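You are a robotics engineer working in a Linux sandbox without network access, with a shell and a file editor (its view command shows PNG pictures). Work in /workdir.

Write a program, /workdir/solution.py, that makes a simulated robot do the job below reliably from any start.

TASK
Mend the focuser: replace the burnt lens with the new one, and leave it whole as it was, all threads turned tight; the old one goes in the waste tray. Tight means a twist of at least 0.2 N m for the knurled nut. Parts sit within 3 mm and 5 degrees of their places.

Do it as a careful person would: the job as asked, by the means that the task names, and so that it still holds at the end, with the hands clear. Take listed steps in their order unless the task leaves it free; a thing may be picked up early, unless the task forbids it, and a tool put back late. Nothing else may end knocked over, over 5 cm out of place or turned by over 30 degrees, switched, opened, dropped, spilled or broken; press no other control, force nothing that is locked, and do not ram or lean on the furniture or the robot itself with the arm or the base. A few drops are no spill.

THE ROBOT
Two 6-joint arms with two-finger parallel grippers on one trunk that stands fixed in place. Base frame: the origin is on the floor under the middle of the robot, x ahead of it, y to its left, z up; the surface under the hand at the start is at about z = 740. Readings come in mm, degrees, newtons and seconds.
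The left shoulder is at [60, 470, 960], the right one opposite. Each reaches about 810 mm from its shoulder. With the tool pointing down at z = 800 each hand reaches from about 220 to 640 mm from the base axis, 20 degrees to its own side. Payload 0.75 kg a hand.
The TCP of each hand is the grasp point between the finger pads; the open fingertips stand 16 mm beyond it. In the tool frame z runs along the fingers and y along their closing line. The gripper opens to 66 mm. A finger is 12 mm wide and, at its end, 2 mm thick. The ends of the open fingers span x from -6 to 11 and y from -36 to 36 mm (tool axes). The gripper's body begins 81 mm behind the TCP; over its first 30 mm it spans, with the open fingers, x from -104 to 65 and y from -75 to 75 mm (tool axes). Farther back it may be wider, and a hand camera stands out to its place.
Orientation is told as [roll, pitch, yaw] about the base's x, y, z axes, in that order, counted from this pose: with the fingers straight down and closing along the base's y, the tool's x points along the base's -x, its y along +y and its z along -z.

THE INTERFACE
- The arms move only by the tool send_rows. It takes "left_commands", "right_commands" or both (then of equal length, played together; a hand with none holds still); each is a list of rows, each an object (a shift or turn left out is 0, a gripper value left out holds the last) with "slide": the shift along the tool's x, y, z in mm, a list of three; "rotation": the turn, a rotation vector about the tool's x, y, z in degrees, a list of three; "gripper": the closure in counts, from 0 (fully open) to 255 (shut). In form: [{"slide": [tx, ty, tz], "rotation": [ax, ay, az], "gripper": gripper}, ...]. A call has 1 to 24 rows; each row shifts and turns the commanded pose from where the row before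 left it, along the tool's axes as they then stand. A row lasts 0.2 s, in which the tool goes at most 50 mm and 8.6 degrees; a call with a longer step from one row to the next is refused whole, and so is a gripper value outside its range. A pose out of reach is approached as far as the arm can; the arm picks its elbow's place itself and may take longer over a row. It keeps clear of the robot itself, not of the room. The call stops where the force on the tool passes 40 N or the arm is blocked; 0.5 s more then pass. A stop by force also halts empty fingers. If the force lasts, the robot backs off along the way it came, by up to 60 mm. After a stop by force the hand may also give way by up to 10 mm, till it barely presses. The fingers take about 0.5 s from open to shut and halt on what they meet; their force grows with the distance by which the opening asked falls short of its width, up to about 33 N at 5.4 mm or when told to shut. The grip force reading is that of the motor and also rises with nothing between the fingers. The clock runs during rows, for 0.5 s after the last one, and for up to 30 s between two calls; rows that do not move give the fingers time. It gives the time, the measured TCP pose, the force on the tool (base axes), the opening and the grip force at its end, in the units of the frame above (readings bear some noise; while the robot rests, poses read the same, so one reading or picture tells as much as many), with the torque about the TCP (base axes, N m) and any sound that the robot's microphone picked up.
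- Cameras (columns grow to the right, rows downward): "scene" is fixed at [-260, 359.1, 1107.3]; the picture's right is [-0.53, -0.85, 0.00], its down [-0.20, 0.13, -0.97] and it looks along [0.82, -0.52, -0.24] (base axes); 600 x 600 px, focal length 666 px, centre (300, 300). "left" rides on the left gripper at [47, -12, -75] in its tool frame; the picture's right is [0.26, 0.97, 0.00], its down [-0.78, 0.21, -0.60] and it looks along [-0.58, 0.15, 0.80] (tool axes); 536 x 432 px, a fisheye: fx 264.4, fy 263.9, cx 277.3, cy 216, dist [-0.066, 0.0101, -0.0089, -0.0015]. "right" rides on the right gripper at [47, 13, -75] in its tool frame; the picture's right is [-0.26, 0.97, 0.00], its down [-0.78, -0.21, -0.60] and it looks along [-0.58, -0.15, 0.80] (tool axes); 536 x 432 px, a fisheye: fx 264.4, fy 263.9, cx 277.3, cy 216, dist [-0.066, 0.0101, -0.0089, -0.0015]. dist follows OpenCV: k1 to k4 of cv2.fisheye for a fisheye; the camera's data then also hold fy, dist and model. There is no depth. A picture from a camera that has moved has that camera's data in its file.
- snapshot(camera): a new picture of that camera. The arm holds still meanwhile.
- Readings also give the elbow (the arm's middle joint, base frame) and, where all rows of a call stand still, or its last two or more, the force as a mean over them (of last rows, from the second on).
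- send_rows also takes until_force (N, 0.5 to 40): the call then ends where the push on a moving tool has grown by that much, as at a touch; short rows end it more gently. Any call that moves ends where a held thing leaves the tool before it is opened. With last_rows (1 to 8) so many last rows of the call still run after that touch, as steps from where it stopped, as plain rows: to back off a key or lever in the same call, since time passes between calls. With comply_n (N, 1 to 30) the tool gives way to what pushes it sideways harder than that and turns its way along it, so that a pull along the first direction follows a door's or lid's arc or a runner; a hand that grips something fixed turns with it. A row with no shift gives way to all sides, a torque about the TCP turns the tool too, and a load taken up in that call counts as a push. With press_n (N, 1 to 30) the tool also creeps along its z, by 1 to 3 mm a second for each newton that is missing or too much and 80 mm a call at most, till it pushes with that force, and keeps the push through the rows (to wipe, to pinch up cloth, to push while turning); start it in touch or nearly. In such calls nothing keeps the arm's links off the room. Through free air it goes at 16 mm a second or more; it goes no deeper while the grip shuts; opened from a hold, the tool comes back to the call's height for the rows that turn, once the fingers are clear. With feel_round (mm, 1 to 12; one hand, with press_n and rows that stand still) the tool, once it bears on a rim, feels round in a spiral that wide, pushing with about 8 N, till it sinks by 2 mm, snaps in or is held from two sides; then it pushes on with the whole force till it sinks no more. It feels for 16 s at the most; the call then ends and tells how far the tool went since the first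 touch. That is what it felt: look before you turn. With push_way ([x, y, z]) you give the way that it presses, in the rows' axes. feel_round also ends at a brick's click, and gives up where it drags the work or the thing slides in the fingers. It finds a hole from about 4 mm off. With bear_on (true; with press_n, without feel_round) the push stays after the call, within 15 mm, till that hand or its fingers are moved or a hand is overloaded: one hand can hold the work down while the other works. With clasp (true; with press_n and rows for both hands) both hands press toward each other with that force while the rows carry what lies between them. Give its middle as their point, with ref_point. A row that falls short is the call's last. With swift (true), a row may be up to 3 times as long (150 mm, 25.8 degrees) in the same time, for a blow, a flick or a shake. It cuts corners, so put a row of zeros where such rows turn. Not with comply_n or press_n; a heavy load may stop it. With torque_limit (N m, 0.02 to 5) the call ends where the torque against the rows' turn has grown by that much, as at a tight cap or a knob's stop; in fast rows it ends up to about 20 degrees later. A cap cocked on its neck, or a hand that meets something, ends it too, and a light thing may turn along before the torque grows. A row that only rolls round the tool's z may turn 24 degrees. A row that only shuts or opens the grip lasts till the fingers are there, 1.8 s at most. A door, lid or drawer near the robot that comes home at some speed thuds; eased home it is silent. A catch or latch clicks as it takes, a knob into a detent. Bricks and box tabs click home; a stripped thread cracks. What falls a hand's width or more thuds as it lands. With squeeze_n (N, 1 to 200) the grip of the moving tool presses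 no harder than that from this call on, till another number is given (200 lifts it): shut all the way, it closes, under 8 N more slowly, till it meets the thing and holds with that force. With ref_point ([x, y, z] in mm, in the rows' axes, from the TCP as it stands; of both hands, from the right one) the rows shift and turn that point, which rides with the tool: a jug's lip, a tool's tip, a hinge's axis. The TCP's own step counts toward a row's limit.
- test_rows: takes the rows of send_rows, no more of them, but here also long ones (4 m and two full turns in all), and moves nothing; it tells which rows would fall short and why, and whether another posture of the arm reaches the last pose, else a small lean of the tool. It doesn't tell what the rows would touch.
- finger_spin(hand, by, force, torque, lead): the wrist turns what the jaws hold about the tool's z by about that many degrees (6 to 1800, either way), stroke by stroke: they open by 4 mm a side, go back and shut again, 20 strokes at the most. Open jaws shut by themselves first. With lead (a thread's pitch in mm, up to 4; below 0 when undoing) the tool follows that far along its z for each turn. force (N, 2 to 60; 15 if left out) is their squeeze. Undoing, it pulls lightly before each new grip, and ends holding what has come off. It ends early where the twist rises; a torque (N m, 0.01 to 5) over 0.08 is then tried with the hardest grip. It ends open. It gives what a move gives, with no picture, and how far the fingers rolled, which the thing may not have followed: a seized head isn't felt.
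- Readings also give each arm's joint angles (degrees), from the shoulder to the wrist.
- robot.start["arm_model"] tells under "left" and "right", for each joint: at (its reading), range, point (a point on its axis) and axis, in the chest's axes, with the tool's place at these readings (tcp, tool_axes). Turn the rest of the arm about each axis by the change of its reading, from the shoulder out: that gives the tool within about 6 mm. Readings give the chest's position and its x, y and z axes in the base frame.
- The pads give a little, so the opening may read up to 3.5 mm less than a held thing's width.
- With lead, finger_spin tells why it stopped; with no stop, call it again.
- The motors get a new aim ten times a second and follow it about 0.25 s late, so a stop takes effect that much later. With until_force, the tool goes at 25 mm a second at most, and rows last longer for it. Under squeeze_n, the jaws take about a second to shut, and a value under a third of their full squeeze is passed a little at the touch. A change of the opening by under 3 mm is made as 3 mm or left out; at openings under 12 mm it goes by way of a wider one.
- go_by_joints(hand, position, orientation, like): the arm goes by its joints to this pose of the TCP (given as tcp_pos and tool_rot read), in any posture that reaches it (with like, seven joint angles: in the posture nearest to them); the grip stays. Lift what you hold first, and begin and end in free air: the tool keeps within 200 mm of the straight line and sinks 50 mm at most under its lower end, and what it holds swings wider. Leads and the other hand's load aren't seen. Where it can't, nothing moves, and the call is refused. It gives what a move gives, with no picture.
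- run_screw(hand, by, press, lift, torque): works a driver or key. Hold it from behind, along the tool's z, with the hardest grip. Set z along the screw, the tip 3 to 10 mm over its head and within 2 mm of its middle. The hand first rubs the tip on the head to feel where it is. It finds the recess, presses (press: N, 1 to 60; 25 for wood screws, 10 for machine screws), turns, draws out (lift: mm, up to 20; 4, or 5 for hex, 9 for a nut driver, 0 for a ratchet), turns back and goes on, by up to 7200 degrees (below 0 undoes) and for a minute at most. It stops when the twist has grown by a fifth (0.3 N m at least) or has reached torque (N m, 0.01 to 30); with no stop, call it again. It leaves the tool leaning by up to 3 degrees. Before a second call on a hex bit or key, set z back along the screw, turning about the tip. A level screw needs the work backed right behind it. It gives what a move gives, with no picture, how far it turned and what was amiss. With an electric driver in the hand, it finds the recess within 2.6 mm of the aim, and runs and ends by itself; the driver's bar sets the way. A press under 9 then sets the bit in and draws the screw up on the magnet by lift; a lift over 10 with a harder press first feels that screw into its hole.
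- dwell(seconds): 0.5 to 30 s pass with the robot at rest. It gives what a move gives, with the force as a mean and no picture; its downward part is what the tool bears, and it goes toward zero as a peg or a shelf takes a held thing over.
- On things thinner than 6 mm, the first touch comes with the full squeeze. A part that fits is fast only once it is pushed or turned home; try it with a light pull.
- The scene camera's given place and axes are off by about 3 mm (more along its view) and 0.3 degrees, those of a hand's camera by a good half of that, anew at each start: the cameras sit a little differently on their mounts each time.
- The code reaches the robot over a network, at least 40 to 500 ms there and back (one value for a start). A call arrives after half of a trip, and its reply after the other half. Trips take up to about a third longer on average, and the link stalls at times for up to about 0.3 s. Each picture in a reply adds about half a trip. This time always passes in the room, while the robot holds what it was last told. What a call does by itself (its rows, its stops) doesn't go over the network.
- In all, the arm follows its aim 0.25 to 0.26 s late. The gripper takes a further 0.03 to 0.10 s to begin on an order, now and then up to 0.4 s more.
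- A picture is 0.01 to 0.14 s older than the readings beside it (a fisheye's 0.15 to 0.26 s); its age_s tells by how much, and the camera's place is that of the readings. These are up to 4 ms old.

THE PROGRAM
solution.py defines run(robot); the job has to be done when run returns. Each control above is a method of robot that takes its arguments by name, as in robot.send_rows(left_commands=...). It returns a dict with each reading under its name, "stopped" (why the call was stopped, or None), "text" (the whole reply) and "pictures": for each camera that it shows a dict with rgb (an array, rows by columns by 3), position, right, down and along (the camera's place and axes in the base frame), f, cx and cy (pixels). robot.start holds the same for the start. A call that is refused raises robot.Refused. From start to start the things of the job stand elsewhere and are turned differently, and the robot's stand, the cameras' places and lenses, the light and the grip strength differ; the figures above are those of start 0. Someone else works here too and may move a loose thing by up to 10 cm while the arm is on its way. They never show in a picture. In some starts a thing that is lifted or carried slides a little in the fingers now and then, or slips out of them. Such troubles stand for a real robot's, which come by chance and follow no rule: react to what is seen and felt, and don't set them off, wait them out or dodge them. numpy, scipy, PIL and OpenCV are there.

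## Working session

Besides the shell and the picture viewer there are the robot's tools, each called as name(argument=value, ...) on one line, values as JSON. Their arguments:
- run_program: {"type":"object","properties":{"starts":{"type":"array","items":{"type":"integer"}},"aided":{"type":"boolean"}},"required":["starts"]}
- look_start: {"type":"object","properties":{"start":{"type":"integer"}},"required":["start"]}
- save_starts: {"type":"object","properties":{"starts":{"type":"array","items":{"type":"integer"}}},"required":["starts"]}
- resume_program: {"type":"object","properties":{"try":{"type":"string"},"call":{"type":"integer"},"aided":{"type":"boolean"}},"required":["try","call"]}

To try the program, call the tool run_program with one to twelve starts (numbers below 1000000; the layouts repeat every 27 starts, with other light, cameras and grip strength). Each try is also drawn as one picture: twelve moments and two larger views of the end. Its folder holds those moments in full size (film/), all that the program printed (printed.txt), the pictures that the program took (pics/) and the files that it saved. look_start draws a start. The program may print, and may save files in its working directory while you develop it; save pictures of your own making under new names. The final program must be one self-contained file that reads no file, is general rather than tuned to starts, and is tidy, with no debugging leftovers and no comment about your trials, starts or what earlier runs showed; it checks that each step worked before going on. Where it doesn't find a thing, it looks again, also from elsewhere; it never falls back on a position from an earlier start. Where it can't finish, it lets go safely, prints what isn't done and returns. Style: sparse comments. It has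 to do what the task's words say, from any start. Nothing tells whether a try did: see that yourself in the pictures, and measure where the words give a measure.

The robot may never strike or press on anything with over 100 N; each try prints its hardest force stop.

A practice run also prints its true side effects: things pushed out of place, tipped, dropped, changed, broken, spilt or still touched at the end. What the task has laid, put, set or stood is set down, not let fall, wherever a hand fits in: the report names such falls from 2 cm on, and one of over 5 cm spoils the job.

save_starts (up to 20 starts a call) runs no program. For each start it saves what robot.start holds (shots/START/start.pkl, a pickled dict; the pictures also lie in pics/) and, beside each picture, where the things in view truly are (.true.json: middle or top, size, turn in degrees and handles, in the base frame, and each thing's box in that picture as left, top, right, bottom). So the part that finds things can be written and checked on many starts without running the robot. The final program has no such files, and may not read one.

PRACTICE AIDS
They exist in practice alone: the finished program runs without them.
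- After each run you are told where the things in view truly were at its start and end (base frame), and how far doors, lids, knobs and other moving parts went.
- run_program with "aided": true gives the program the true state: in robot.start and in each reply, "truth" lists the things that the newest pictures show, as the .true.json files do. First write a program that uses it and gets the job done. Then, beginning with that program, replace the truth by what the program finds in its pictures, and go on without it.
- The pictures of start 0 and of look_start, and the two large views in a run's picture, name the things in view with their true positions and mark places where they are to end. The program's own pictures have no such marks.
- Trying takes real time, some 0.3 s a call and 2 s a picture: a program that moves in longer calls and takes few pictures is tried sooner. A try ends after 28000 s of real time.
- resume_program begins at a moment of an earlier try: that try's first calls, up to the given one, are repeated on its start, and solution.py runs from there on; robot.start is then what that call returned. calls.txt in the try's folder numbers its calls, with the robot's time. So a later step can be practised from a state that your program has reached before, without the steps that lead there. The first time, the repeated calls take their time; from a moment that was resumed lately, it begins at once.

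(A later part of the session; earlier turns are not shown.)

```bash
cd /workdir; sed -n 1,290p dev/job.py
```

```text
from seek import *
from collections import namedtuple
from scipy.optimize import least_squares

Grasp=namedtuple('Grasp','T opening width')
LEANS=(0,15,-15,28,-28,38)
def pinch(p,yaw=0,lean=0,tip=0,pad=3):
    """The tool with its fingertips at p, leaning about its closing line and tipped across it."""
    return pose(p,rz(yaw)@DOWN@expm([np.radians(tip),0,0])@expm([0,-np.radians(lean),0]))@pose([-pad,0,-TIP])
def by_flats(leans=(0,)):
    return [Grasp(pinch([3*np.tan(np.radians(lean))*c,0,3+abs(lean)/20],90-90*c,lean),66,47.5) for lean in leans for c in (1,-1)]
def by_ring(leans=(15,25,35)):
    return [Grasp(pinch([0,0,12.3],side+turn,lean,pad=6.5),52,38.5) for lean in leans for turn in (0,20,-20,40,-40) for side in (90,-90)]
def by_knurl(leans=(0,)):
    return [Grasp(pinch([0,0,5],yaw,lean,pad=0),44,23.3) for lean in leans for yaw in (0,60,-60,120,-120)]
def any_grasp(name):
    if 'nut' in name: return by_knurl((0,15,30))
    return by_flats(LEANS)+(by_ring() if name!='white' else [])
def on_table(W): return pose([W[0,3],W[1,3],TOP],rz(yaw_of(W)))
def facing(W,like): return W@pose(R=rz(180*round(wrap(yaw_of(like)-yaw_of(W))/180)))
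def tilt(W): return np.degrees(np.arccos(np.clip(W[2,2],-1,1)))
def patch(hx,hy,step=12): return ring(np.array(list(product(np.linspace(-hx,hx,int(2*hx/step)+2),np.linspace(-hy,hy,int(2*hy/step)+2)))),0)
def cell(P): return tuple(np.clip(np.round((P[:,:2]-CELLS[0,0])/CELL),0,np.array(CELLS.shape[:2])-1).astype(int).T)
def title(name): return 'knurled nut' if 'nut' in name else dict(burnt='burnt lens',lens='new lens',red='cover glass',white='nozzle plate')[name]
TOUR=dict(left=((300,60,-35),(400,200,-15),(300,380,0)),right=((540,-360,0),(350,-360,0),(300,-100,30),(470,-120,20)))

class Bench:
    """What is known of the things on the table, and the looking that keeps it true."""
    def __init__(s,robot):
        s.robot=robot; s.right,s.left=Hand(robot,'right'),Hand(robot,'left')
        s.stack=['blue','green','burnt','red','white']; s.nuts={-1:0,1:0}; s.loose={}; s.views=[]
        s.tight=set(); s.lost=None; s.kept=[]; s.stand=s.tray=s.home=None; s.free=np.zeros(CELLS.shape[:2],bool)
    def stand_solids(s): return stand_model(s.stack,s.nuts)
    def things(s,*skip):
        out=[(part_model(name),W) for name,W in s.loose.items() if name not in skip]
        if 'stand' not in skip: out.append((s.stand_solids(),s.stand))
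        if 'tray' not in skip and s.tray is not None: out.append((tray_model(),s.tray))
        return out
    def blocks(s,*skip):
        out=[b for name,W in s.loose.items() if name not in skip for b in part_blocks(name,W)]
        if 'stand' not in skip: out+=stack_blocks(s.stand)+[block(s.stand,85,60,0,15)]
        return out+tray_blocks(s.tray)+[block(pose([0,0,TOP]),2000,2000,0,-8)]
    def fits(s,h,G,width,skip=(),room=8,spare=4,rise=70):
        """The joint angles for a grasp that the hand can reach from above without touching anything."""
        if h.posture(raised(G,rise),spare) is not None and clearance(app(G,hull_points(h.side,width)),s.blocks(*skip))>room:
            return h.posture(G,spare)
    def choose(s,h,W,grasps,skip=(),**kw):
        found=[(tilt(g.T@pose(R=DOWN))*8+abs(q[5])+(g.width<40)*200,i) for i,g in enumerate(grasps) for q in [s.fits(h,W@g.T,g.opening,skip,**kw)] if q is not None]
        return grasps[min(found)[1]] if found else None
    def within(s,h,T,most=592):
        """Draws a pose toward the shoulder until the arm reaches it."""
        d=app(T,[0,0,-200])-h.shoulder; r=np.hypot(*d[:2]); limit=np.sqrt(most**2-d[2]**2)
        return pose(np.r_[d[:2]/r*(np.clip(r,215,limit)-r),0])@T
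    def ahead(s,h,W): return heading(W[:3,3]-h.shoulder)
    def reach(s,h,P): return np.linalg.norm((P-h.shoulder)[...,:2],axis=-1)
    def travel(s,h,T,high=TOP+165):
        other=s.left if h is s.right else s.right
        if gap(T,other.pose)<330: s.park(other)
        here=h.pose
        if gap(T,here)>25 or angle(T[:3,:3]@here[:3,:3].T)>25:
            if here[2,3]<high-5: h.move(s.within(h,raised(here,high-here[2,3])),still=0)
            if T[2,3]<high-5: h.move(s.within(h,raised(T,high-T[2,3])),step=40,still=0)
        h.move(T,step=25 if T[2,3]<high else 40,still=2)
    def park(s,h):
        T=tool_at([310,np.sign(h.shoulder[1])*400,TOP+300],0)
        if gap(T,h.pose)>40:
            h.move(s.within(h,raised(h.pose,max(0,TOP+200-h.pose[2,3]))),still=0); h.move(T,step=45)
    def overlook(s,h,W,height=230,turn=0,back=0,aside=0):
        """A picture from above a place."""
        ahead=s.ahead(h,W); p=W[:3,3]-back*rz(ahead)[:,0]; p[2]=TOP+height
        s.travel(h,s.within(h,tool_at(p,ahead+turn)@pose([-20,aside*np.sign(h.shoulder[1]),0])))
        return h.look()
    def tour(s,h):
        for x,y,yaw in TOUR[h.side]:
            s.travel(h,s.within(h,tool_at([x,y,TOP+310],yaw)))
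            yield h.look()
    def check_mount(s,h,v):
        M,share=fit_mount(v,h.side,h.width,h.mount)
        if share>.3: h.mount=M
        v.T=h.pose@h.mount; v.blind=[(fingers(h.width),inv(h.mount))]
    def seek(s,views,solids,places,sig,hidden=(),sure=1.6,name='',**kw):
        """The best pose of a thing in any of the views, with a score of up to 2."""
        best=0,None
        for v in views:
            v.T=v.hand.true(v.raw)@v.hand.mount; sight=Sight(v,hidden)
            for like,W in sight.search(solids,places,**kw):
                if like<.45: break
                for span in (8,0): W,score=locate(v,solids,W,sig,span,hidden=hidden,name=name)
                like,share=sight.likeness(solids,W); score=(score+like[0])*min(1,share[0]/kw.get('least',.55))
                if score>best[0]: best=score,W
            if best[0]>sure: break
        note('seek',name,round(best[0],2),best[1] is not None and (best[1][:3,3],round(yaw_of(best[1])),round(tilt(best[1]))))  #dbg
        return best

    def survey(s):
        left=list(s.tour(s.left)); s.views=list(s.tour(s.right))
        s.find_stand(s.views[::-1]+left); s.calibrate(); s.home=on_table(s.stand)
        s.find_tray(left+s.views)
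        s.find_part(s.right,'lens',s.views)
        s.loose['lens']=facing(s.loose['lens'],s.stand)
        s.chart(s.views)
        s.mark(s.stand,110,85); s.mark(s.loose['lens'],75,40); s.mark(s.tray,105,70)
    def chart(s,views):
        for v in views:
            v.T=v.hand.true(v.raw)@v.hand.mount
            s.free|=Sight(v).bare(np.dstack([CELLS,np.full(CELLS.shape[:2],TOP)]))[1]
    def mark(s,W,hx,hy): s.free[cell(app(W,patch(hx,hy,3)))]=True
    def looks(s,h,W=None):
        """Pictures from over a place and round it, then of the whole table."""
        if W is not None:
            for turn,back in ((0,0),(-70,70),(70,70),(0,-90)): yield s.overlook(h,W,250,turn,back)
        yield from s.tour(h)
    def find_stand(s,views=()):
        for source in (views,s.looks(s.right,s.stand)):
            score,W=s.seek(source,s.stand_solids(),area(240,720,-500,300,8),[15,15,15,.1,.1,.15],core=30,count=2,name='stand')
            if score>1.15: s.stand=W if s.stand is None else facing(W,s.stand); return
        raise Trouble('the stand cannot be found')
    def find_tray(s,views=()):
        for source in (views,s.looks(s.left,s.tray)):
            score,W=s.seek(source,tray_model(),area(260,740,-250,480,10),[20,20,10,.06,.06,.2],s.things('tray','burnt'),core=15,count=2,name='tray')
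            if score>1.2: s.tray=on_table(W); return
        raise Trouble('the waste tray cannot be found')
    def find_part(s,h,name,views=()):
        nut='nut' in name; last=s.loose.get(name); places=area(220,760,-560,420,4 if nut else 5)
        if last is not None: places=places[np.linalg.norm(places-last[:2,3],axis=1)<260]
        for source in (views,s.looks(h,s.stand if last is None else last)):
            score,W=s.seek(source,part_model(name),places,[10,10,3,.03,.03,1e-4 if nut else .15],s.things(name),1.55,core=12,turns=[0] if nut else range(0,180,15),name=name)
            if score>1.25: s.loose[name]=level(W if last is None else facing(W,last)); return
        raise Trouble('the %s cannot be found'%title(name))
    def calibrate(s):
        """Views of the stand from several sides tell how the right hand truly lies against its readings."""
        h=s.right; S=s.stand_solids(); seen=[]; h.grip(66)
        def model(x):
            pivot=pose([0,0,TIP]); M=pivot@pose(R=expm([x[3],x[4],0]))@inv(pivot)@h.mount
            return [pose(raw[:3,3]+[0,0,x[5]],expm(x[:3])@raw[:3,:3])@M@T for raw,T in seen],M,pose(x[6:9],expm([x[9],x[10],0])@rz(x[11]))
        def residual(x,firm):
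            Ws,M,W=model(x); D=[pose([0,0,-60])@inv(W)@V@pose([0,0,60]) for V in Ws]
            return np.concatenate([np.r_[d[:3,3]/.7,logm(d[:3,:3])/.003] for d in D]+[x[3:5]/.005,x[:3]/.05,x[5:6]/3,firm*np.r_[x[8]-TOP,x[9:11]*300]])
        for attempt in range(3):
            seen.clear()
            for turn,back,z in ((0,20,260),(-115,40,185),(0,60,175),(115,40,185)):
                v=s.overlook(h,s.stand,z+15*attempt,turn*(1-.1*attempt),back); s.views.append(v)
                if not turn: s.check_mount(h,v)
                W,score=locate(v,S,s.stand,[30,30,30,.2,.2,.2],40,top=2,name='stand')
                if score<.7: W,score=locate(v,S,W,[30,30,30,.2,.2,.2],16,name='stand')
                if score>.55: seen.append((h.raw,inv(v.T)@W)); s.stand=W
            if len(seen)<3: s.find_stand(); continue
            for firm in (0,10):
                r=least_squares(residual,np.r_[np.zeros(6),s.stand[:3,3],0,0,yaw_of(s.stand)],x_scale=[.01]*5+[1]*4+[.01,.01,1],args=(firm,)); x=r.x
                if np.hypot(*x[9:11])>.025: break
            note('calibrated',np.degrees(x[:5]),x[5:9],np.degrees(x[9:11]),round(x[11],1),round(r.cost,1))  #dbg
            if r.cost<100:
                h.dR,h.dp=expm(x[:3]),np.array([0,0,x[5]]); _,h.mount,s.stand=model(x); h.aligned=True
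                return
        raise Trouble('the views of the stand do not agree')
    def align(s,h):
        """Corrects the left hand's readings by a view of the stand."""
        S=s.stand_solids(); h.grip(66)
        for lean,height in ((20,200),(30,230),(10,260)):
            T=s.within(h,pinch(app(s.stand,[0,0,height]),s.ahead(h,s.stand),lean)@pose([40,0,0]),580); s.travel(h,T)
            v=h.look(); s.check_mount(h,v); seen=s.stand
            for span in (40,10): seen,score=locate(v,S,seen,[30,30,20,.06,.06,.06],span,top=3,name='align')
            if score>.55 and angle(seen[:3,:3].T@s.stand[:3,:3])<12:
                P=s.stand@inv(seen)@h.pose; h.dR=P[:3,:3]@h.raw[:3,:3].T; h.dp=P[:3,3]-h.raw[:3,3]; h.aligned=True
                note('aligned',round(score,2),h.dp,np.degrees(logm(h.dR)))  #dbg
                return
        raise Trouble('the left hand does not see the stand')
    def see_stand(s,v,span=12,sig=(4,4,.7,.004,.004,.05),hidden=()):
        W,score=locate(v,s.stand_solids(),s.stand if tilt(s.stand)>1.5 else level(s.stand),sig,span,hidden=hidden,name='stand')
        if score>.35: s.stand=W
        return score>.35
    def visit_stand(s,h,T):
        """Goes to a pose over the stand, given in the stand's axes, and finds the stand anew from there."""
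        for _ in range(3):
            s.travel(h,s.within(h,s.stand@T)); v=h.look()
            if s.see_stand(v,20,(10,10,1.5,.006,.006,.1)): return
            s.find_stand(); s.stand=on_table(s.stand)
        raise Trouble('the stand is lost from sight')
    def see_part(s,h,name,span):
        W=s.loose[name]; v=h.look(); turn=1e-4 if 'nut' in name else span/100; solids=part_model(name)
        others,hidden=(s.things(name),()) if W[2,3]>TOP+8 else ((),s.things(name))
        W,score=locate(v,solids,level(W),[span,span,2.5,.01,.01,turn],span,others,2,hidden,name=name)
        like=Sight(v,hidden).likeness(solids,W)[0][0] if hidden else 1
        note('    like',round(like,2))  #dbg
        if score>.45 and like>.5: s.loose[name]=level(W)
        return score>.45 and like>.5
    def see_tray(s,h):
        for _ in range(2):
            v=s.overlook(h,s.tray,220,aside=110*bool(h.holds)); W=s.tray
            for span in (40,10): W,score=locate(v,tray_model(),on_table(W),[span,span,4,.02,.02,.1],span,top=2,hidden=s.things('tray','burnt'),name='tray')
            if score>.55: s.tray=on_table(W); return v
            s.find_tray([v])
        return v
    def in_hand(s,h,v):
        W,score=locate(v,part_model(h.holds),h.pose@h.held,[4,2,3,.03,.1,.03] if 'nut' not in h.holds else [3,1,2,.02,.05,1e-4],12,top=2,name='held')
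        if score>.4: h.held=inv(h.pose)@W
    def spots(s,name):
        """Free places on the table for a part within easy reach of the right hand, the nearest to the stand first."""
        h=s.right; nut='nut' in name; blocks=s.blocks(name)[:-1]+[block(W,60,30,10,16) for other,W in s.kept if other!=name]; body=patch(22,35) if nut else patch(64,44)
        low=cv2.distanceTransform(s.free.astype(np.uint8),cv2.DIST_L2,3)*CELL
        high=cv2.distanceTransform((s.free|(CELLS[...,0]<270)&(np.abs(CELLS[...,1])<400)).astype(np.uint8),cv2.DIST_L2,3)*CELL
        P=ring(area(255,600,-480,120,15),TOP); r=s.reach(h,P); P,r=P[(r>260)&(r<562)],r[(r>260)&(r<562)]
        for p in P[np.argsort(np.linalg.norm(P-s.stand[:3,3],axis=1)+.6*np.maximum(0,r-480))]:
            for turn in (0,) if nut else (0,30,-30,60,-60,90):
                W=pose(p,rz(s.ahead(h,pose(p))+turn)); G=W@by_flats()[0].T; B=app(W,body)
                if low[cell(B)].min()>4 and clearance(B,blocks)>6 and high[cell(app(G,hull_points('right',66)))].min()>12 and s.fits(h,G,66,(name,),7.9,8) is not None and clearance(app(G,hull_points('right',66)),stack_blocks(s.stand))>20: yield W
    def spot(s,name,wanted=lambda W:True):
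        """A place for a part that a fresh look shows to be bare."""
        for _ in range(6):
            W=next(filter(wanted,s.spots(name)),None)
            if W is None: return None
            P=app(W,patch(26,26,4) if 'nut' in name else patch(62,36,4))
            seen,bare=Sight(s.overlook(s.right,W,190),s.things()).bare(P[:,None]); taken=(seen&~bare).ravel()
            note('spot',name,W[:2,3],round(yaw_of(W)),'seen',round(seen.mean(),2),'taken',round(taken.mean(),2))  #dbg
            if taken.mean()<.04: return W
            s.free[cell(P[taken])]=False

class Job(Bench):
    def pick(s,h,name,grasps):
        """Takes up a loose part. Tells whether one of the grasps fitted."""
        nut='nut' in name
        for _ in range(6):
            W=s.loose[name]
            if nut: W=s.loose[name]=pose(W[:3,3],rz(s.ahead(h,W)))
            g=s.choose(h,W,grasps,(name,),room=3,spare=0)
            if g is None: return False
            h.grip(g.opening); s.travel(h,raised(W@g.T,65))
            if not s.see_part(h,name,30): s.find_part(h,name); continue
            if gap(W,s.loose[name])>20 or abs(wrap(yaw_of(W)-yaw_of(s.loose[name])))>15: continue
            h.move(raised(s.loose[name]@g.T,22),step=12,still=2)
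            if not s.see_part(h,name,10): s.find_part(h,name); continue
            G=s.loose[name]@g.T; h.move(raised(G,9),step=6); h.settle(raised(G,8),.7 if nut else 1.2,3,1)
            shallow=30<g.width<40
            if h.lower(raised(G,-6*shallow),2 if shallow else 3) and shallow: h.relax()
            if nut: h.settle(pose(np.r_[G[:2,3],h.pose[2,3]],G[:3,:3]),1.2,4,1.5,2)
            if h.error(G)[0][2]>-5 and abs(h.grip(0)-g.width)<3.5:
                note('picked',name,h.error(G)[0],h.width)  #dbg
                h.holds,h.held=name,inv(h.pose)@s.loose.pop(name)
                h.move(raised(h.pose,30),step=8,still=2); s.in_hand(h,h.look())
                return True
            note('missed',name,h.error(G)[0],h.width)  #dbg
            h.grip(g.opening); h.move(raised(h.pose,40))
        raise Trouble('the %s could not be picked up'%title(name))
    def put(s,h,W):
        """Sets the held part down, unless it meets something on the way. Tells whether it did."""
        name=h.holds; s.travel(h,s.within(h,raised(W@inv(h.held),45),600)); s.in_hand(h,h.look())
        G=W@inv(h.held); h.move(raised(G,12),step=8); h.lower(raised(G,-12))
        if h.error(G)[0][2]<-4: h.lower(raised(G,-12),short=4)
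        note('put',name,h.error(G)[0],h.force)  #dbg
        if h.error(G)[0][2]<-9:
            h.move(raised(G,60),step=12); return False
        s.loose[name]=pose([0,0,W[2,3]-TOP])@on_table(h.pose@h.held); h.relax(); h.grip(h.width+12); h.move(raised(h.pose,45),step=12)
        return True
    def lay(s,h,W):
        """Sets the held part down at a spot, or at another one if that is taken."""
        name=h.holds
        for _ in range(3):
            if W is not None:
                if 'nut' in name: W=pose(W[:3,3],rz(yaw_of(W)+yaw_of(h.pose@h.held)-tool_yaw(h.pose)))
                ways=[(abs(q[5]),side) for side in (0,180) for q in [s.fits(h,W@pose(R=rz(side))@inv(h.held),62,(name,),3,0,45)] if q is not None]
                if ways and s.put(h,W@pose(R=rz(min(ways)[1]))): return
                s.free[cell(app(W,patch(20,20,3)))]=False
            W=next(s.spots(name),None)
        raise Trouble('the %s could not be set down'%title(name))
    def usable(s,h,name,W,grasps):
        near=lambda G:np.linalg.norm(app(raised(G,60),[0,0,-200])-h.shoulder)<592
        return [g for g in grasps if near(W@g.T) and s.fits(h,W@g.T,62,(name,),3,2,60) is not None]
    def fetch(s,name,grasps,wished=()):
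        """Takes a part with one of these grasps, first moving it to where they fit if need be."""
        for _ in range(3):
            if wished and s.pick(s.right,name,wished) or s.pick(s.right,name,grasps): return
            s.bring(name)
        raise Trouble('the %s cannot be taken where it lies'%title(name))
    def bring(s,name,wanted=lambda W:True):
        """Moves a part to a free spot by whatever grasp reaches it."""
        h=s.right; here=s.loose[name]
        if 'nut' in name: here=s.loose[name]=pose(here[:3,3],rz(s.ahead(h,here)))
        g=s.choose(h,here,any_grasp(name),(name,),room=3,spare=0)
        if g is None: raise Trouble('the %s lies out of reach'%title(name))
        W=s.room_for(name,lambda W:wanted(W) and any(s.fits(h,W@pose(R=rz(side))@g.T,g.opening,(name,),6,4) is not None for side in (0,180)))
        if s.pick(h,name,[g]): s.lay(h,W)
    def tray_places(s):
        ways=sorted(product((0,-12,12,-24,24),(0,-20,20,-38,38)),key=lambda w:abs(w[0])+.6*abs(w[1]))
        return [s.tray@pose([x,0,4],rz(side+turn)) for x,turn in ways for side in (0,180)]
    def tray_plan(s,W):
        """A hand and the grasps with which it can carry the burnt lens from W into the tray."""
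        for h in (s.right,s.left):
            if max(s.reach(h,s.tray[:3,3]),s.reach(h,W[:3,3]))>740: continue
            at_start=s.usable(h,'burnt',W,by_flats(LEANS))
            for T in s.tray_places() if at_start else ():
```

```bash
cd /workdir; sed -n 290,560p dev/job.py
```

```text
            for T in s.tray_places() if at_start else ():
                grasps=s.usable(h,'burnt',T,at_start)
                if grasps: return h,grasps
    def in_tray(s,h):
        I=Sight(s.see_tray(h)).at(app(s.tray,patch(85,50,3)+[0,0,16])[:,None])[:,0]
        share=((I[:,0]<100)&(I[:,1]<25)&(I[:,3]>.9)).mean()
        note('in tray',round(share,2))  #dbg
        return share>.11
    def into_tray(s,h):
        g=Grasp(inv(h.held),62,47.5)
        for _ in range(4):
            T=next((T for T in s.tray_places() if s.fits(h,T@g.T,62,('burnt',),1.5,0,50) is not None),None)
            if T is None: break
            s.travel(h,s.within(h,raised(T@g.T,70),600)); v=h.look(); s.in_hand(h,v)
            W,score=locate(v,tray_model(),s.tray,[6,6,4,.01,.01,.05],hidden=[(part_model('burnt'),h.pose@h.held)],name='tray')
            if score>.45 and gap(W,s.tray)<10 and s.put(h,T): return
            s.see_tray(h)
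        raise Trouble('the burnt lens could not be put in the waste tray')
    def discard(s):
        for _ in range(5):
            if 'burnt' not in s.loose: return
            if np.all(np.abs(app(inv(s.tray),s.loose['burnt'][:3,3])[:2])<[85,50]):
                h=min((s.right,s.left),key=lambda h:s.reach(h,s.tray[:3,3]))
                if s.in_tray(h): del s.loose['burnt']; return
                s.find_part(h,'burnt')
            plan=s.tray_plan(s.loose['burnt'])
            if plan is None:
                W=s.spot('burnt',s.tray_plan)
                if W is None: raise Trouble('the waste tray is out of reach')
                s.fetch('burnt',by_flats()); s.lay(s.right,W); continue
            h=plan[0]
            if not h.aligned: s.align(h)
            s.see_tray(h); plan=s.tray_plan(s.loose['burnt'])
            if plan and plan[0] is h and s.pick(h,'burnt',plan[1]): s.into_tray(h)
        raise Trouble('the burnt lens could not be put in the waste tray')

    def workable(s,W,spare=0):
        """The right hand reaches both nuts, and the patch of table that both hands reach is left free."""
        return s.reach(s.right,app(W,[[46,0,0],[-46,0,0]])).max()<566-spare and gap(W,pose([310,0,0]))>148+spare
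    def holds_for(s,h,goal):
        """The best grip on the top plate for sliding the stand to a goal, and how awkward it is."""
        cost=lambda lean,tip:abs(lean)+2.5*abs(tip)
        for lean,tip in sorted(product(LEANS,(0,8,-8,16,-16)),key=lambda o:cost(*o)):
            grips=[pinch([4*np.sign(lean)*c,0,SEAT['white']+3+abs(lean)/20],90-90*c,lean,tip) for c in (1,-1)]
            grips=[g for g in grips if all(h.posture(raised(W@g,z),3) is not None for W in (s.stand,goal) for z in (45,0))]
            if grips: return cost(lean,tip),min(grips,key=lambda g:abs(h.posture(s.stand@g)[5]))
    def hold_stand(s,h,g):
        if not h.aligned: s.align(h)
        for _ in range(3):
            h.grip(66); s.visit_stand(h,pose([0,0,45])@g)
            h.move(raised(s.stand@g,10),step=12,still=2); s.see_stand(h.look())
            h.move(s.stand@g,step=6); h.settle(s.stand@g,.8,1.5,.8)
            if abs(h.grip(0)-48)<4.5: return
        raise Trouble('the stand could not be gripped')
    def slide_stand(s,goal,near=8):
        for attempt in range(5):
            if gap(goal,s.stand)<near+3*attempt and abs(wrap(yaw_of(goal)-yaw_of(s.stand)))<6+2*attempt: return
            options=[(found[0]+12*(h is s.left),i,h,found[1]) for i,h in enumerate((s.right,s.left)) for found in [s.holds_for(h,goal)] if found]
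            if not options: raise Trouble('the stand is out of reach')
            _,_,h,g=min(options); s.hold_stand(h,g)
            held=inv(h.pose)@s.stand; ok=h.haul(goal@inv(on_table(s.stand))@h.pose)
            note('hauled',h.side,ok,h.force,h.width)  #dbg
            h.relax(); h.relax(); s.stand=on_table(h.pose@held); h.grip(66); h.move(raised(h.pose,45),step=10,still=2)
            s.visit_stand(h,pose([0,0,45])@g)
            note('stand at',s.stand[:3,3],yaw_of(s.stand),'goal',goal[:2,3],yaw_of(goal))  #dbg
        raise Trouble('the stand does not slide to where it should')
    def way_is_clear(s,goal):
        blocks=s.blocks('stand')[:-1]; body=patch(85,60)+[0,0,5]; turn=wrap(yaw_of(goal)-yaw_of(s.stand))
        path=[app(pose(s.stand[:3,3]+u*(goal[:3,3]-s.stand[:3,3]),rz(yaw_of(s.stand)+u*turn)),body) for u in (0,.25,.5,.75,1)]
        room=[clearance(P,blocks) for P in path]
        return s.free[cell(np.vstack(path))].mean()>.98 and min(room)>min(room[0]-1,12) and room[-1]>12
    def working_place(s):
        moves=sorted(product(range(-160,101,10),range(-220,61,10),(0,12,-12)),key=lambda m:np.hypot(m[0],m[1])+1.5*abs(m[2]))
        goals=(pose([x,y,0])@on_table(s.stand)@pose(R=rz(turn)) for x,y,turn in moves)
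        return next((W for W in goals if s.workable(W,18) and s.way_is_clear(W)),None)
    def draw_stand_near(s):
        if s.workable(s.stand): return
        goal=s.working_place()
        if goal is None: s.bring('lens',lambda W:gap(W,s.stand)>260); goal=s.working_place()
        if goal is None: raise Trouble('there is no room to draw the stand within reach')
        s.slide_stand(goal,14); s.calibrate()
    def prepare(s):
        s.draw_stand_near()
        relay=next(filter(s.tray_plan,s.spots('burnt')),None)
        if relay is not None: s.kept=[('burnt',relay)]
        if s.choose(s.right,s.loose['lens'],by_flats(),('lens',)) is None: s.bring('lens')

    def nut_pose(s,x,rise): return s.stand@pose([46*x,0,100+rise])
    def over_nut(s,h,x,roll):
        yaw=s.ahead(h,s.nut_pose(x,0))-roll
        return pinch([46*x,0,145],yaw-yaw_of(s.stand),pad=0)
    def take_nut(s,h,x):
        """Sees how high the nut stands and shuts the fingers on it, with the wrist's axis through it."""
        v=h.look()
        if not s.see_stand(v): raise Trouble('the stand is lost from sight')
        N,score=locate(v,nut_model(hole=s.nuts[x]>2),s.nut_pose(x,s.nuts[x]),[.4,.4,1.5,1e-4,1e-4,1e-4],name='nut')
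        s.nuts[x]=float(np.clip((inv(s.stand)@N)[2,3]-100,0,9))
        G=pinch(app(N,[0,0,max(5,8.5-s.nuts[x])]),tool_yaw(h.pose),pad=0); h.settle(G,.45,1.5,.7)
        e=h.error(G)[0]  #dbg
        h.grip(0)
        note('  take',e,h.width,'rise',round(s.nuts[x],1),round(score,2),[t[0][2] for t in truth('nut')],quiet=True)  #dbg
        return abs(h.width-23.2)<2.5
    def regrip(s,h,x,roll):
        for _ in range(3):
            h.grip(34); h.roll(roll,last=[{},{}],torque_limit=.15)
            if s.take_nut(h,x): return
        raise Trouble('a nut could not be gripped')
    def reach_nut(s,h,x,roll):
        h.grip(36); s.visit_stand(h,s.over_nut(h,x,roll))
        h.move(pinch(app(s.nut_pose(x,s.nuts[x]),[0,0,12]),tool_yaw(h.pose),pad=0),step=10)
    def room_for(s,name,wanted=None):
        W=s.spot(name,wanted) if wanted else None
        if W is None: W=s.spot(name)
        if W is None and s.kept: s.kept=[]; W=s.spot(name)
        if W is None: raise Trouble('there is no room on the table for the '+title(name))
        return W
    def undo_nut(s,x):
        if x not in s.nuts: return
        h=s.right; name='nut %d'%x; spot=s.room_for(name); s.reach_nut(h,x,160); turned=s.nuts[x]*288
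        for stroke in range(16):
            s.regrip(h,x,160); seen=s.nuts[x]; start=h.roll_angle()
            h.roll(-160); turned+=start-h.roll_angle(); s.nuts[x]=min(7.6,seen+1.1)
            if turned<2400 or seen<5.5: continue
            P=h.pose; h.held=inv(P)@s.nut_pose(x,7.5); h.move(raised(P,14),step=4,free=False)
            note('nut lift',stroke,h.pose[:3,3]-P[:3,3],h.force,h.width)  #dbg
            if h.pose[2,3]-P[2,3]>7 and h.width>20:
                del s.nuts[x]; h.holds=name; h.move(raised(P,35))
                return s.lay(h,spot)
            h.grip(34); h.move(P,step=4)
        raise Trouble('a nut does not come off')
    def slip_on(s,h,seat,depth):
        """Brings the held part's holes over the posts and lowers it till the posts are depth deep in them."""
        solids=part_model(h.holds); seat=seat.copy(); seat[2,3]=POST
        s.travel(h,raised(s.stand@seat@inv(h.held),25))
        s.in_hand(h,h.look()); h.move(raised(s.stand@seat@inv(h.held),8),step=6,still=2)
        for dx,dy in [(0,0)]*3+[(1.2*np.cos(a),1.2*np.sin(a)) for a in np.arange(9)*2.4]:
            v=h.look(); s.in_hand(h,v)
            s.see_stand(v,0,(1,1,.5,.002,.002,.008),[(solids,h.pose@h.held)])
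            G=pose([dx,dy,0])@s.stand@seat@inv(h.held); h.settle(raised(G,4),.4,2,.5)
            e=h.error(G)  #dbg
            h.lower(raised(G,-depth-2),2.5,2.,.3); sunk=h.error(G)[0][2]
            note('slip on',h.holds,*e,'sunk',round(sunk,1),h.error(G)[0][:2],h.force,h.held[:3,3])  #dbg
            if sunk>depth-2.5: return
            h.move(raised(G,7),step=4,still=2)
        raise Trouble('the %s does not go onto the posts'%title(h.holds))
    def do_nut(s,x):
        h=s.right; name='nut %d'%x
        if x in s.tight: return
        if x in s.nuts: s.reach_nut(h,x,-160)
        else:
            h.grip(36); over=s.over_nut(h,x,-160); s.visit_stand(h,over)
            s.fetch(name,by_knurl())
            s.slip_on(h,pose([46*x,0,0],rz(yaw_of(over@h.held))),6)
            s.nuts[x]=7.5; h.holds=None; h.roll(160); s.nuts[x]=7.
        needed=.325
        for stroke in range(18):
            s.regrip(h,x,-160); seen=s.nuts[x]; start=h.roll_angle()
            d=h.roll(160,rate=23.5 if seen>2 else 14,torque_limit=.2); turned=h.roll_angle()-start
            s.nuts[x]=max(0,seen-turned/288); note('  turned',round(turned),h.torque,quiet=not d['stopped'])  #dbg
            if s.nuts[x]<1.5 and (d['stopped'] or seen<.3):
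                if s.tighten(h)>needed: break
                needed=max(needed-.015,.28)
        else: raise Trouble('a nut does not turn tight')
        h.grip(36); h.move(raised(h.pose,40)); s.nuts[x]=0; s.tight.add(x)
    def tighten(s,h):
        """Turns on in small steps. Gives the highest twist read, of which about 0.06 N m is the wrist's own friction."""
        twist=[0]
        while len(twist)<16 and h.roll_angle()<165 and np.mean(twist[-2:])<.34:
            h.send([dict(rotation=[0,0,3]),{},{}]); twist.append(h.torque[2])
        note('tighten',np.array(twist),round(h.roll_angle()))  #dbg
        return np.convolve(twist,[.5,.5]).max()

    def plate_grasp(s,kind):
        g=s.choose(s.right,s.stand@pose([0,0,SEAT[kind]]),by_flats(),('stand',),spare=0)
        if g is None: raise Trouble('the stand is out of reach')
        return g.T
    def take_off(s,kind,wanted=None):
        if kind not in s.stack: return
        h=s.right; spot=s.room_for(kind,wanted); seat=pose([0,0,SEAT[kind]]); g=s.plate_grasp(kind)
        for _ in range(3):
            h.grip(66); s.visit_stand(h,pose([0,0,135])@g)
            h.move(raised(s.stand@seat@g,8),step=12,still=2); s.see_stand(h.look())
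            G=s.stand@seat@g; h.settle(G,.5,1.5,.6)
            if abs(h.grip(0)-47.5)<3: break
        else: raise Trouble('the %s could not be gripped'%title(kind))
        P=h.pose; h.holds,h.held=kind,inv(P)@s.stand@seat; s.stack.remove(kind)
        for z in np.arange(14,POST-SEAT[kind]+22,14):
            h.move(raised(P,z),step=5,still=0)
            note('  lift',h.pose[:3,3]-P[:3,3],h.force,quiet=True)  #dbg
        if h.pose[2,3]-P[2,3]<POST-SEAT[kind]+3: raise Trouble('the %s sticks on the posts'%title(kind))
        s.lay(h,spot)
    def put_on(s,kind):
        if kind in s.stack: return
        h=s.right; seat=pose([0,0,SEAT[kind]]); g=s.plate_grasp(kind)
        h.grip(66); s.visit_stand(h,pose([0,0,150])@g); s.visit_stand(h,pose([0,0,120])@g)
        s.fetch(kind,by_flats(),[Grasp(g,66,47.5)])
        seat=seat@pose(R=rz(180*round(yaw_of(g@h.held)/180)))
        s.slip_on(h,seat,9); G=s.stand@seat@inv(h.held)
        for sway in (3,4,5,6,7,8,4,6,8,10):
            G[:2,3]=h.pose[:2,3]; h.lower(raised(G,-8),3,2.5,.15)
            note('seated',kind,sway,*h.error(G),h.force)  #dbg
            if h.error(G)[0][2]>-3.5: break
            h.rock(sway)
        else: raise Trouble('the %s does not slide down to its seat'%title(kind))
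        h.relax(); h.grip(62); s.stack.append(kind); h.move(pose([0,0,135-SEAT[kind]])@G,step=12)

    def mend(s):
        if not s.free.any(): s.survey()
        if 'burnt' in s.stack:
            if len(s.nuts)==2: s.prepare()
            for x in (-1,1): s.undo_nut(x)
            s.take_off('white'); s.take_off('red'); s.take_off('burnt',s.tray_plan)
        for kind in ('lens','red','white'): s.put_on(kind)
        for x in (-1,1): s.do_nut(x)
        s.discard()
        s.slide_stand(s.home,15)
        s.park(s.right); s.park(s.left)
    def let_go(s):
        """After a setback: sets down what is still held and lifts the hands clear."""
        for h in (s.right,s.left):
            if h.holds and h.width<8:
                s.lost=h,h.holds,h.pose@h.held; s.loose[h.holds]=on_table(h.pose@h.held); h.holds=None
            if not h.holds: h.grip(max(h.width+12,36))
            if h.pose[2,3]<TOP+160: h.move(s.within(h,raised(h.pose,TOP+165-h.pose[2,3])),step=10)
            if h.holds: s.lay(h,None)
    def on_posts(s,h,name):
        """Looks whether a part that slipped has come to rest on the posts."""
        nut='nut' in name; solids=part_model(name); views=[s.overlook(h,s.stand,200,turn,30) for turn in (-60,60)]
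        if nut: places=[s.nut_pose(x,7.5) for x in (-1,1) if x not in s.nuts]
        else: places=[facing(s.stand@pose([0,0,z]),s.loose[name]) for z in (SEAT[name],96,POST)]
        def rate(W):
            fits=[locate(v,solids,W,[4,4,1.5,.01,.01,1e-4 if nut else .1],10,s.things(name),name=name) for v in views]
            return min(score for _,score in fits),fits[0][0]
        score,W=max(map(rate,places),key=lambda r:r[0]); height=W[2,3]-TOP
        note('on posts',name,round(score,2),W[:3,3])  #dbg
        if score<.5: return False
        if not nut and height<SEAT[name]+3: s.stack.append(name); del s.loose[name]
        else: s.loose[name]=level(W)
        return True
    def recover(s):
        s.let_go()
        if s.lost:
            h,name,W=s.lost; h.grip(66)
            if not (gap(W,s.stand)<80 and s.on_posts(h,name)) and not (name=='burnt' and gap(W,s.tray)<150 and s.landed_in_tray(h)): s.find_part(h,name)
            s.lost=None
    def landed_in_tray(s,h):
        if s.in_tray(h): del s.loose['burnt']
        return 'burnt' not in s.loose

def run(robot):
    job=Job(robot); patience=8; trouble=None
    while patience>0:
        try:
            if trouble: job.recover()
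            job.mend(); print('The focuser is mended.')
            return
        except (Trouble,robot.Refused) as error:
            trouble=error; patience-=1 if isinstance(error,Dropped) else 2
            note('TROUBLE',error); print('TROUBLE',error)  #dbg
    print('Not done:',trouble)
```

```bash
cd /workdir; cat tools/n.sh; tools/n.sh 033_start107 | tail -70; grep -h tighten runs/033_*/notes.txt
```

```text
#!/bin/bash
# usage: n.sh run [indent]  notes up to an indent level
for d in /workdir/runs/$1*; do echo "== $d"; grep -vE "^[0-9/]+ {${2:-3},}[a-z]" $d/notes.txt | cut -c1-${3:-190}; done
137/28 nut lift 7 [ 0.   0.9 14.8] [-0.1 -0.4 -4.9] 23.4
148/29 put nut -1 [1.03 0.53 0.46] [-3.5 -3.  11.8]
154/30 spot nut 1 [ 300. -300.] 35 seen 1.0 taken 0.0
225/39 nut lift 7 [ 0.7  0.5 14.5] [-0.1 -0.5 -4.6] 23.0
236/40 put nut 1 [-0.63  0.7   0.13] [-2.5 -2.7 14.2]
242/41 spot white [ 465. -270.] 26 seen 1.0 taken 0.0
267/44 put white [ 1.25  1.09 -0.35] [-5.9 -2.9  5.6]
273/45 spot red [ 345. -360.] 21 seen 1.0 taken 0.0
300/48 put red [ 0.98  0.45 -0.33] [-7.6 -2.9 16.5]
306/49 spot burnt [300. -30.] 1 seen 1.0 taken 0.0
334/52 put burnt [-1.7  -2.87  0.53] [-2.3 -3.4  4.2]
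355/56 picked lens [ 0.83  0.34 -0.09] 47.3
375/59 slip on lens [ 0.4  -0.17 -5.18] [-0.24  0.44  0.1 ] sunk 10.0 [-0.8   0.13] [1.3 1.5 0.8] [ 2.75 -0.22 24.05]
392/59 seated lens 3 [0.3  0.   0.32] [-0.07  0.3  -0.2 ] [-7.  -4.9  9.5]
414/63 picked red [ 0.11 -0.21  0.68] 47.3
434/66 slip on red [ 0.42 -0.02 -2.32] [ 0.16 -0.02  0.13] sunk 10.8 [0.12 0.48] [-0.4 -0.3  0.1] [ 2.59 -0.2  22.2 ]
446/66 seated red 3 [ 0.2  -0.4  -0.02] [-0.3   0.21 -0.07] [-2.3 -1.4 15.1]
466/70 picked white [1.01 0.91 0.38] 47.5
486/73 slip on white [ 0.27 -1.34 -3.93] [-0.13  0.22  0.17] sunk 10.0 [-0.33  0.56] [-0.3  0.4  0.3] [ 1.32 -0.16 18.36]
489/73 seated white 3 [ 0.1  -0.1  -8.83] [-0.18  0.03  0.07] [-0.3  0.2  6.2]
493/73 seated white 4 [ 0.    0.   -6.33] [-0.2   0.35 -0.03] [-0.4  0.9  6.7]
498/73 seated white 5 [-0.3   0.2  -0.03] [-0.23  0.25 -0.13] [-1.9 -0.6  5.7]
519/76 picked nut -1 [0.59 0.07 0.04] 23.4
537/79 slip on nut -1 [ 0.71  1.07 -2.4 ] [ 0.47 -0.31 -0.43] sunk 6.9 [ 0.21 -0.13] [ 2.4  2.3 11.6] [-1.15 -0.17 20.18]
595/85    ! ['stopped in row 22 (right hand): the torque grew by the amount asked; the commanded pose is now the measured on']
600/85 tighten [0.   0.26 0.27 0.3  0.36 0.36] 140
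620/88 picked nut 1 [ 0.04 -0.47  0.46] 23.0
639/91 slip on nut 1 [ 1.22  0.03 -3.95] [-0.1  -0.09 -0.03] sunk 6.4 [0.22 0.63] [ 0.  -0.3  9.3] [-0.97 -0.28 21.58]
688/97    ! ['stopped in row 21 (right hand): the torque grew by the amount asked; the commanded pose is now the measured on']
690/97 tighten [0.   0.39 0.46] 116
697/98 aligned 0.84 [ 1.94 -5.3   0.27] [ 1.06 -2.17  0.38]
710/101 picked burnt [-0.47 -1.12  2.05] 47.3
714/102    ! ['heard: thud', 'stopped in row 12 (left hand): the held thing left the tool; the commanded pose is now the measured one']
714/102 TROUBLE the burnt slipped out of the fingers
719/103 in tray 0.0
719/103 seek burnt 0 False
721/104 seek burnt 1.7 (array([403.28,  61.25, 743.39]), 120, 1)
725/105 spot burnt [375. -45.] -7 seen 1.0 taken 0.0
727/106 spot burnt [ 315. -285.] -24 seen 1.0 taken 0.0
740/108 missed burnt [-0.39 -0.37 -0.58] 0.0
756/110 missed burnt [-0.39 -0.67 -0.75] 0.0
776/112 missed burnt [ 1.4   0.47 -1.14] 0.0
783/114 TROUBLE a place is out of reach
788/115 spot burnt [375. -45.] -7 seen 1.0 taken 0.0
790/116 spot burnt [ 315. -285.] -24 seen 1.0 taken 0.0
805/118 missed burnt [-1.43 -3.35 -3.82] 0.0
820/120 missed burnt [-0.11 -1.41 -1.16] 0.0
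834/122 missed burnt [-1.51 -0.87 -1.61] 0.0
850/124 missed burnt [-0.4  -2.74 -1.21] 0.0
872/126 missed burnt [-1.76 -1.49 -1.61] 0.0
887/128 missed burnt [-0.37 -2.72 -1.28] 0.0
889/128 TROUBLE the burnt lens could not be picked up
894/129 spot burnt [375. -45.] -7 seen 1.0 taken 0.0
896/130 spot burnt [ 315. -285.] -24 seen 1.0 taken 0.0
914/132 missed burnt [ 2.59 -1.89 -1.43] 0.0
930/134 missed burnt [ 1.62 -2.81 -1.42] 0.0
945/136 missed burnt [-0.73 -0.74 -1.53] 0.0
950/137 spot burnt [ 315. -285.] -24 seen 1.0 taken 0.0
969/139 missed burnt [-0.74 -2.2  -1.18] 0.0
985/141 missed burnt [-0.62 -2.61 -1.25] 0.0
1000/143 missed burnt [-0.15 -2.54 -1.3 ] 0.0
1020/145 missed burnt [-1.96 -2.34 -4.96] 0.0
1025/146 spot burnt [ 315. -285.] -24 seen 1.0 taken 0.0
1041/148 missed burnt [ 0.56 -0.91 -1.64] 0.0
1043/148 TROUBLE the burnt lens cannot be taken where it lies
1054/150 spot burnt [375. -45.] -7 seen 1.0 taken 0.0
1056/151 spot burnt [ 315. -285.] -24 seen 1.0 taken 0.0
1070/153 missed burnt [ 1.13 -2.97 -1.31] 0.0
1088/155 missed burnt [-0.56 -2.6  -1.41] 0.0
1095/157 TROUBLE a place is out of reach
563/80 tighten [0.   0.23 0.2  0.2  0.04 0.2  0.26 0.26 0.31 0.37 0.37] 142
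663/92 tighten [0.   0.29 0.29 0.31 0.33 0.37] 120
682/94 tighten [0.   0.24 0.26 0.3  0.33] 167
704/95 tighten [0.   0.15 0.15 0.07 0.13 0.19 0.29 0.27 0.32 0.34 0.33 0.39] -126
796/107 tighten [0.   0.37 0.43] 104
600/85 tighten [0.   0.26 0.27 0.3  0.36 0.36] 140
690/97 tighten [0.   0.39 0.46] 116
605/80 tighten [ 0.    0.1   0.13  0.14  0.17  0.17  0.1   0.02  0.13  0.01 -0.01 -0.01  0.   -0.01  0.05  0.01] 149
621/81 tighten [0.   0.19 0.28 0.27 0.35 0.42] 69
727/94 tighten [0.   0.26 0.28 0.27 0.37 0.38] 135
595/79 tighten [0.   0.19 0.26 0.28 0.37 0.33] 129
683/91 tighten [0.   0.24 0.39 0.31] 131
609/85 tighten [0.   0.19 0.23 0.31 0.29 0.34 0.37] 125
709/98 tighten [0.   0.35 0.35] -70
```

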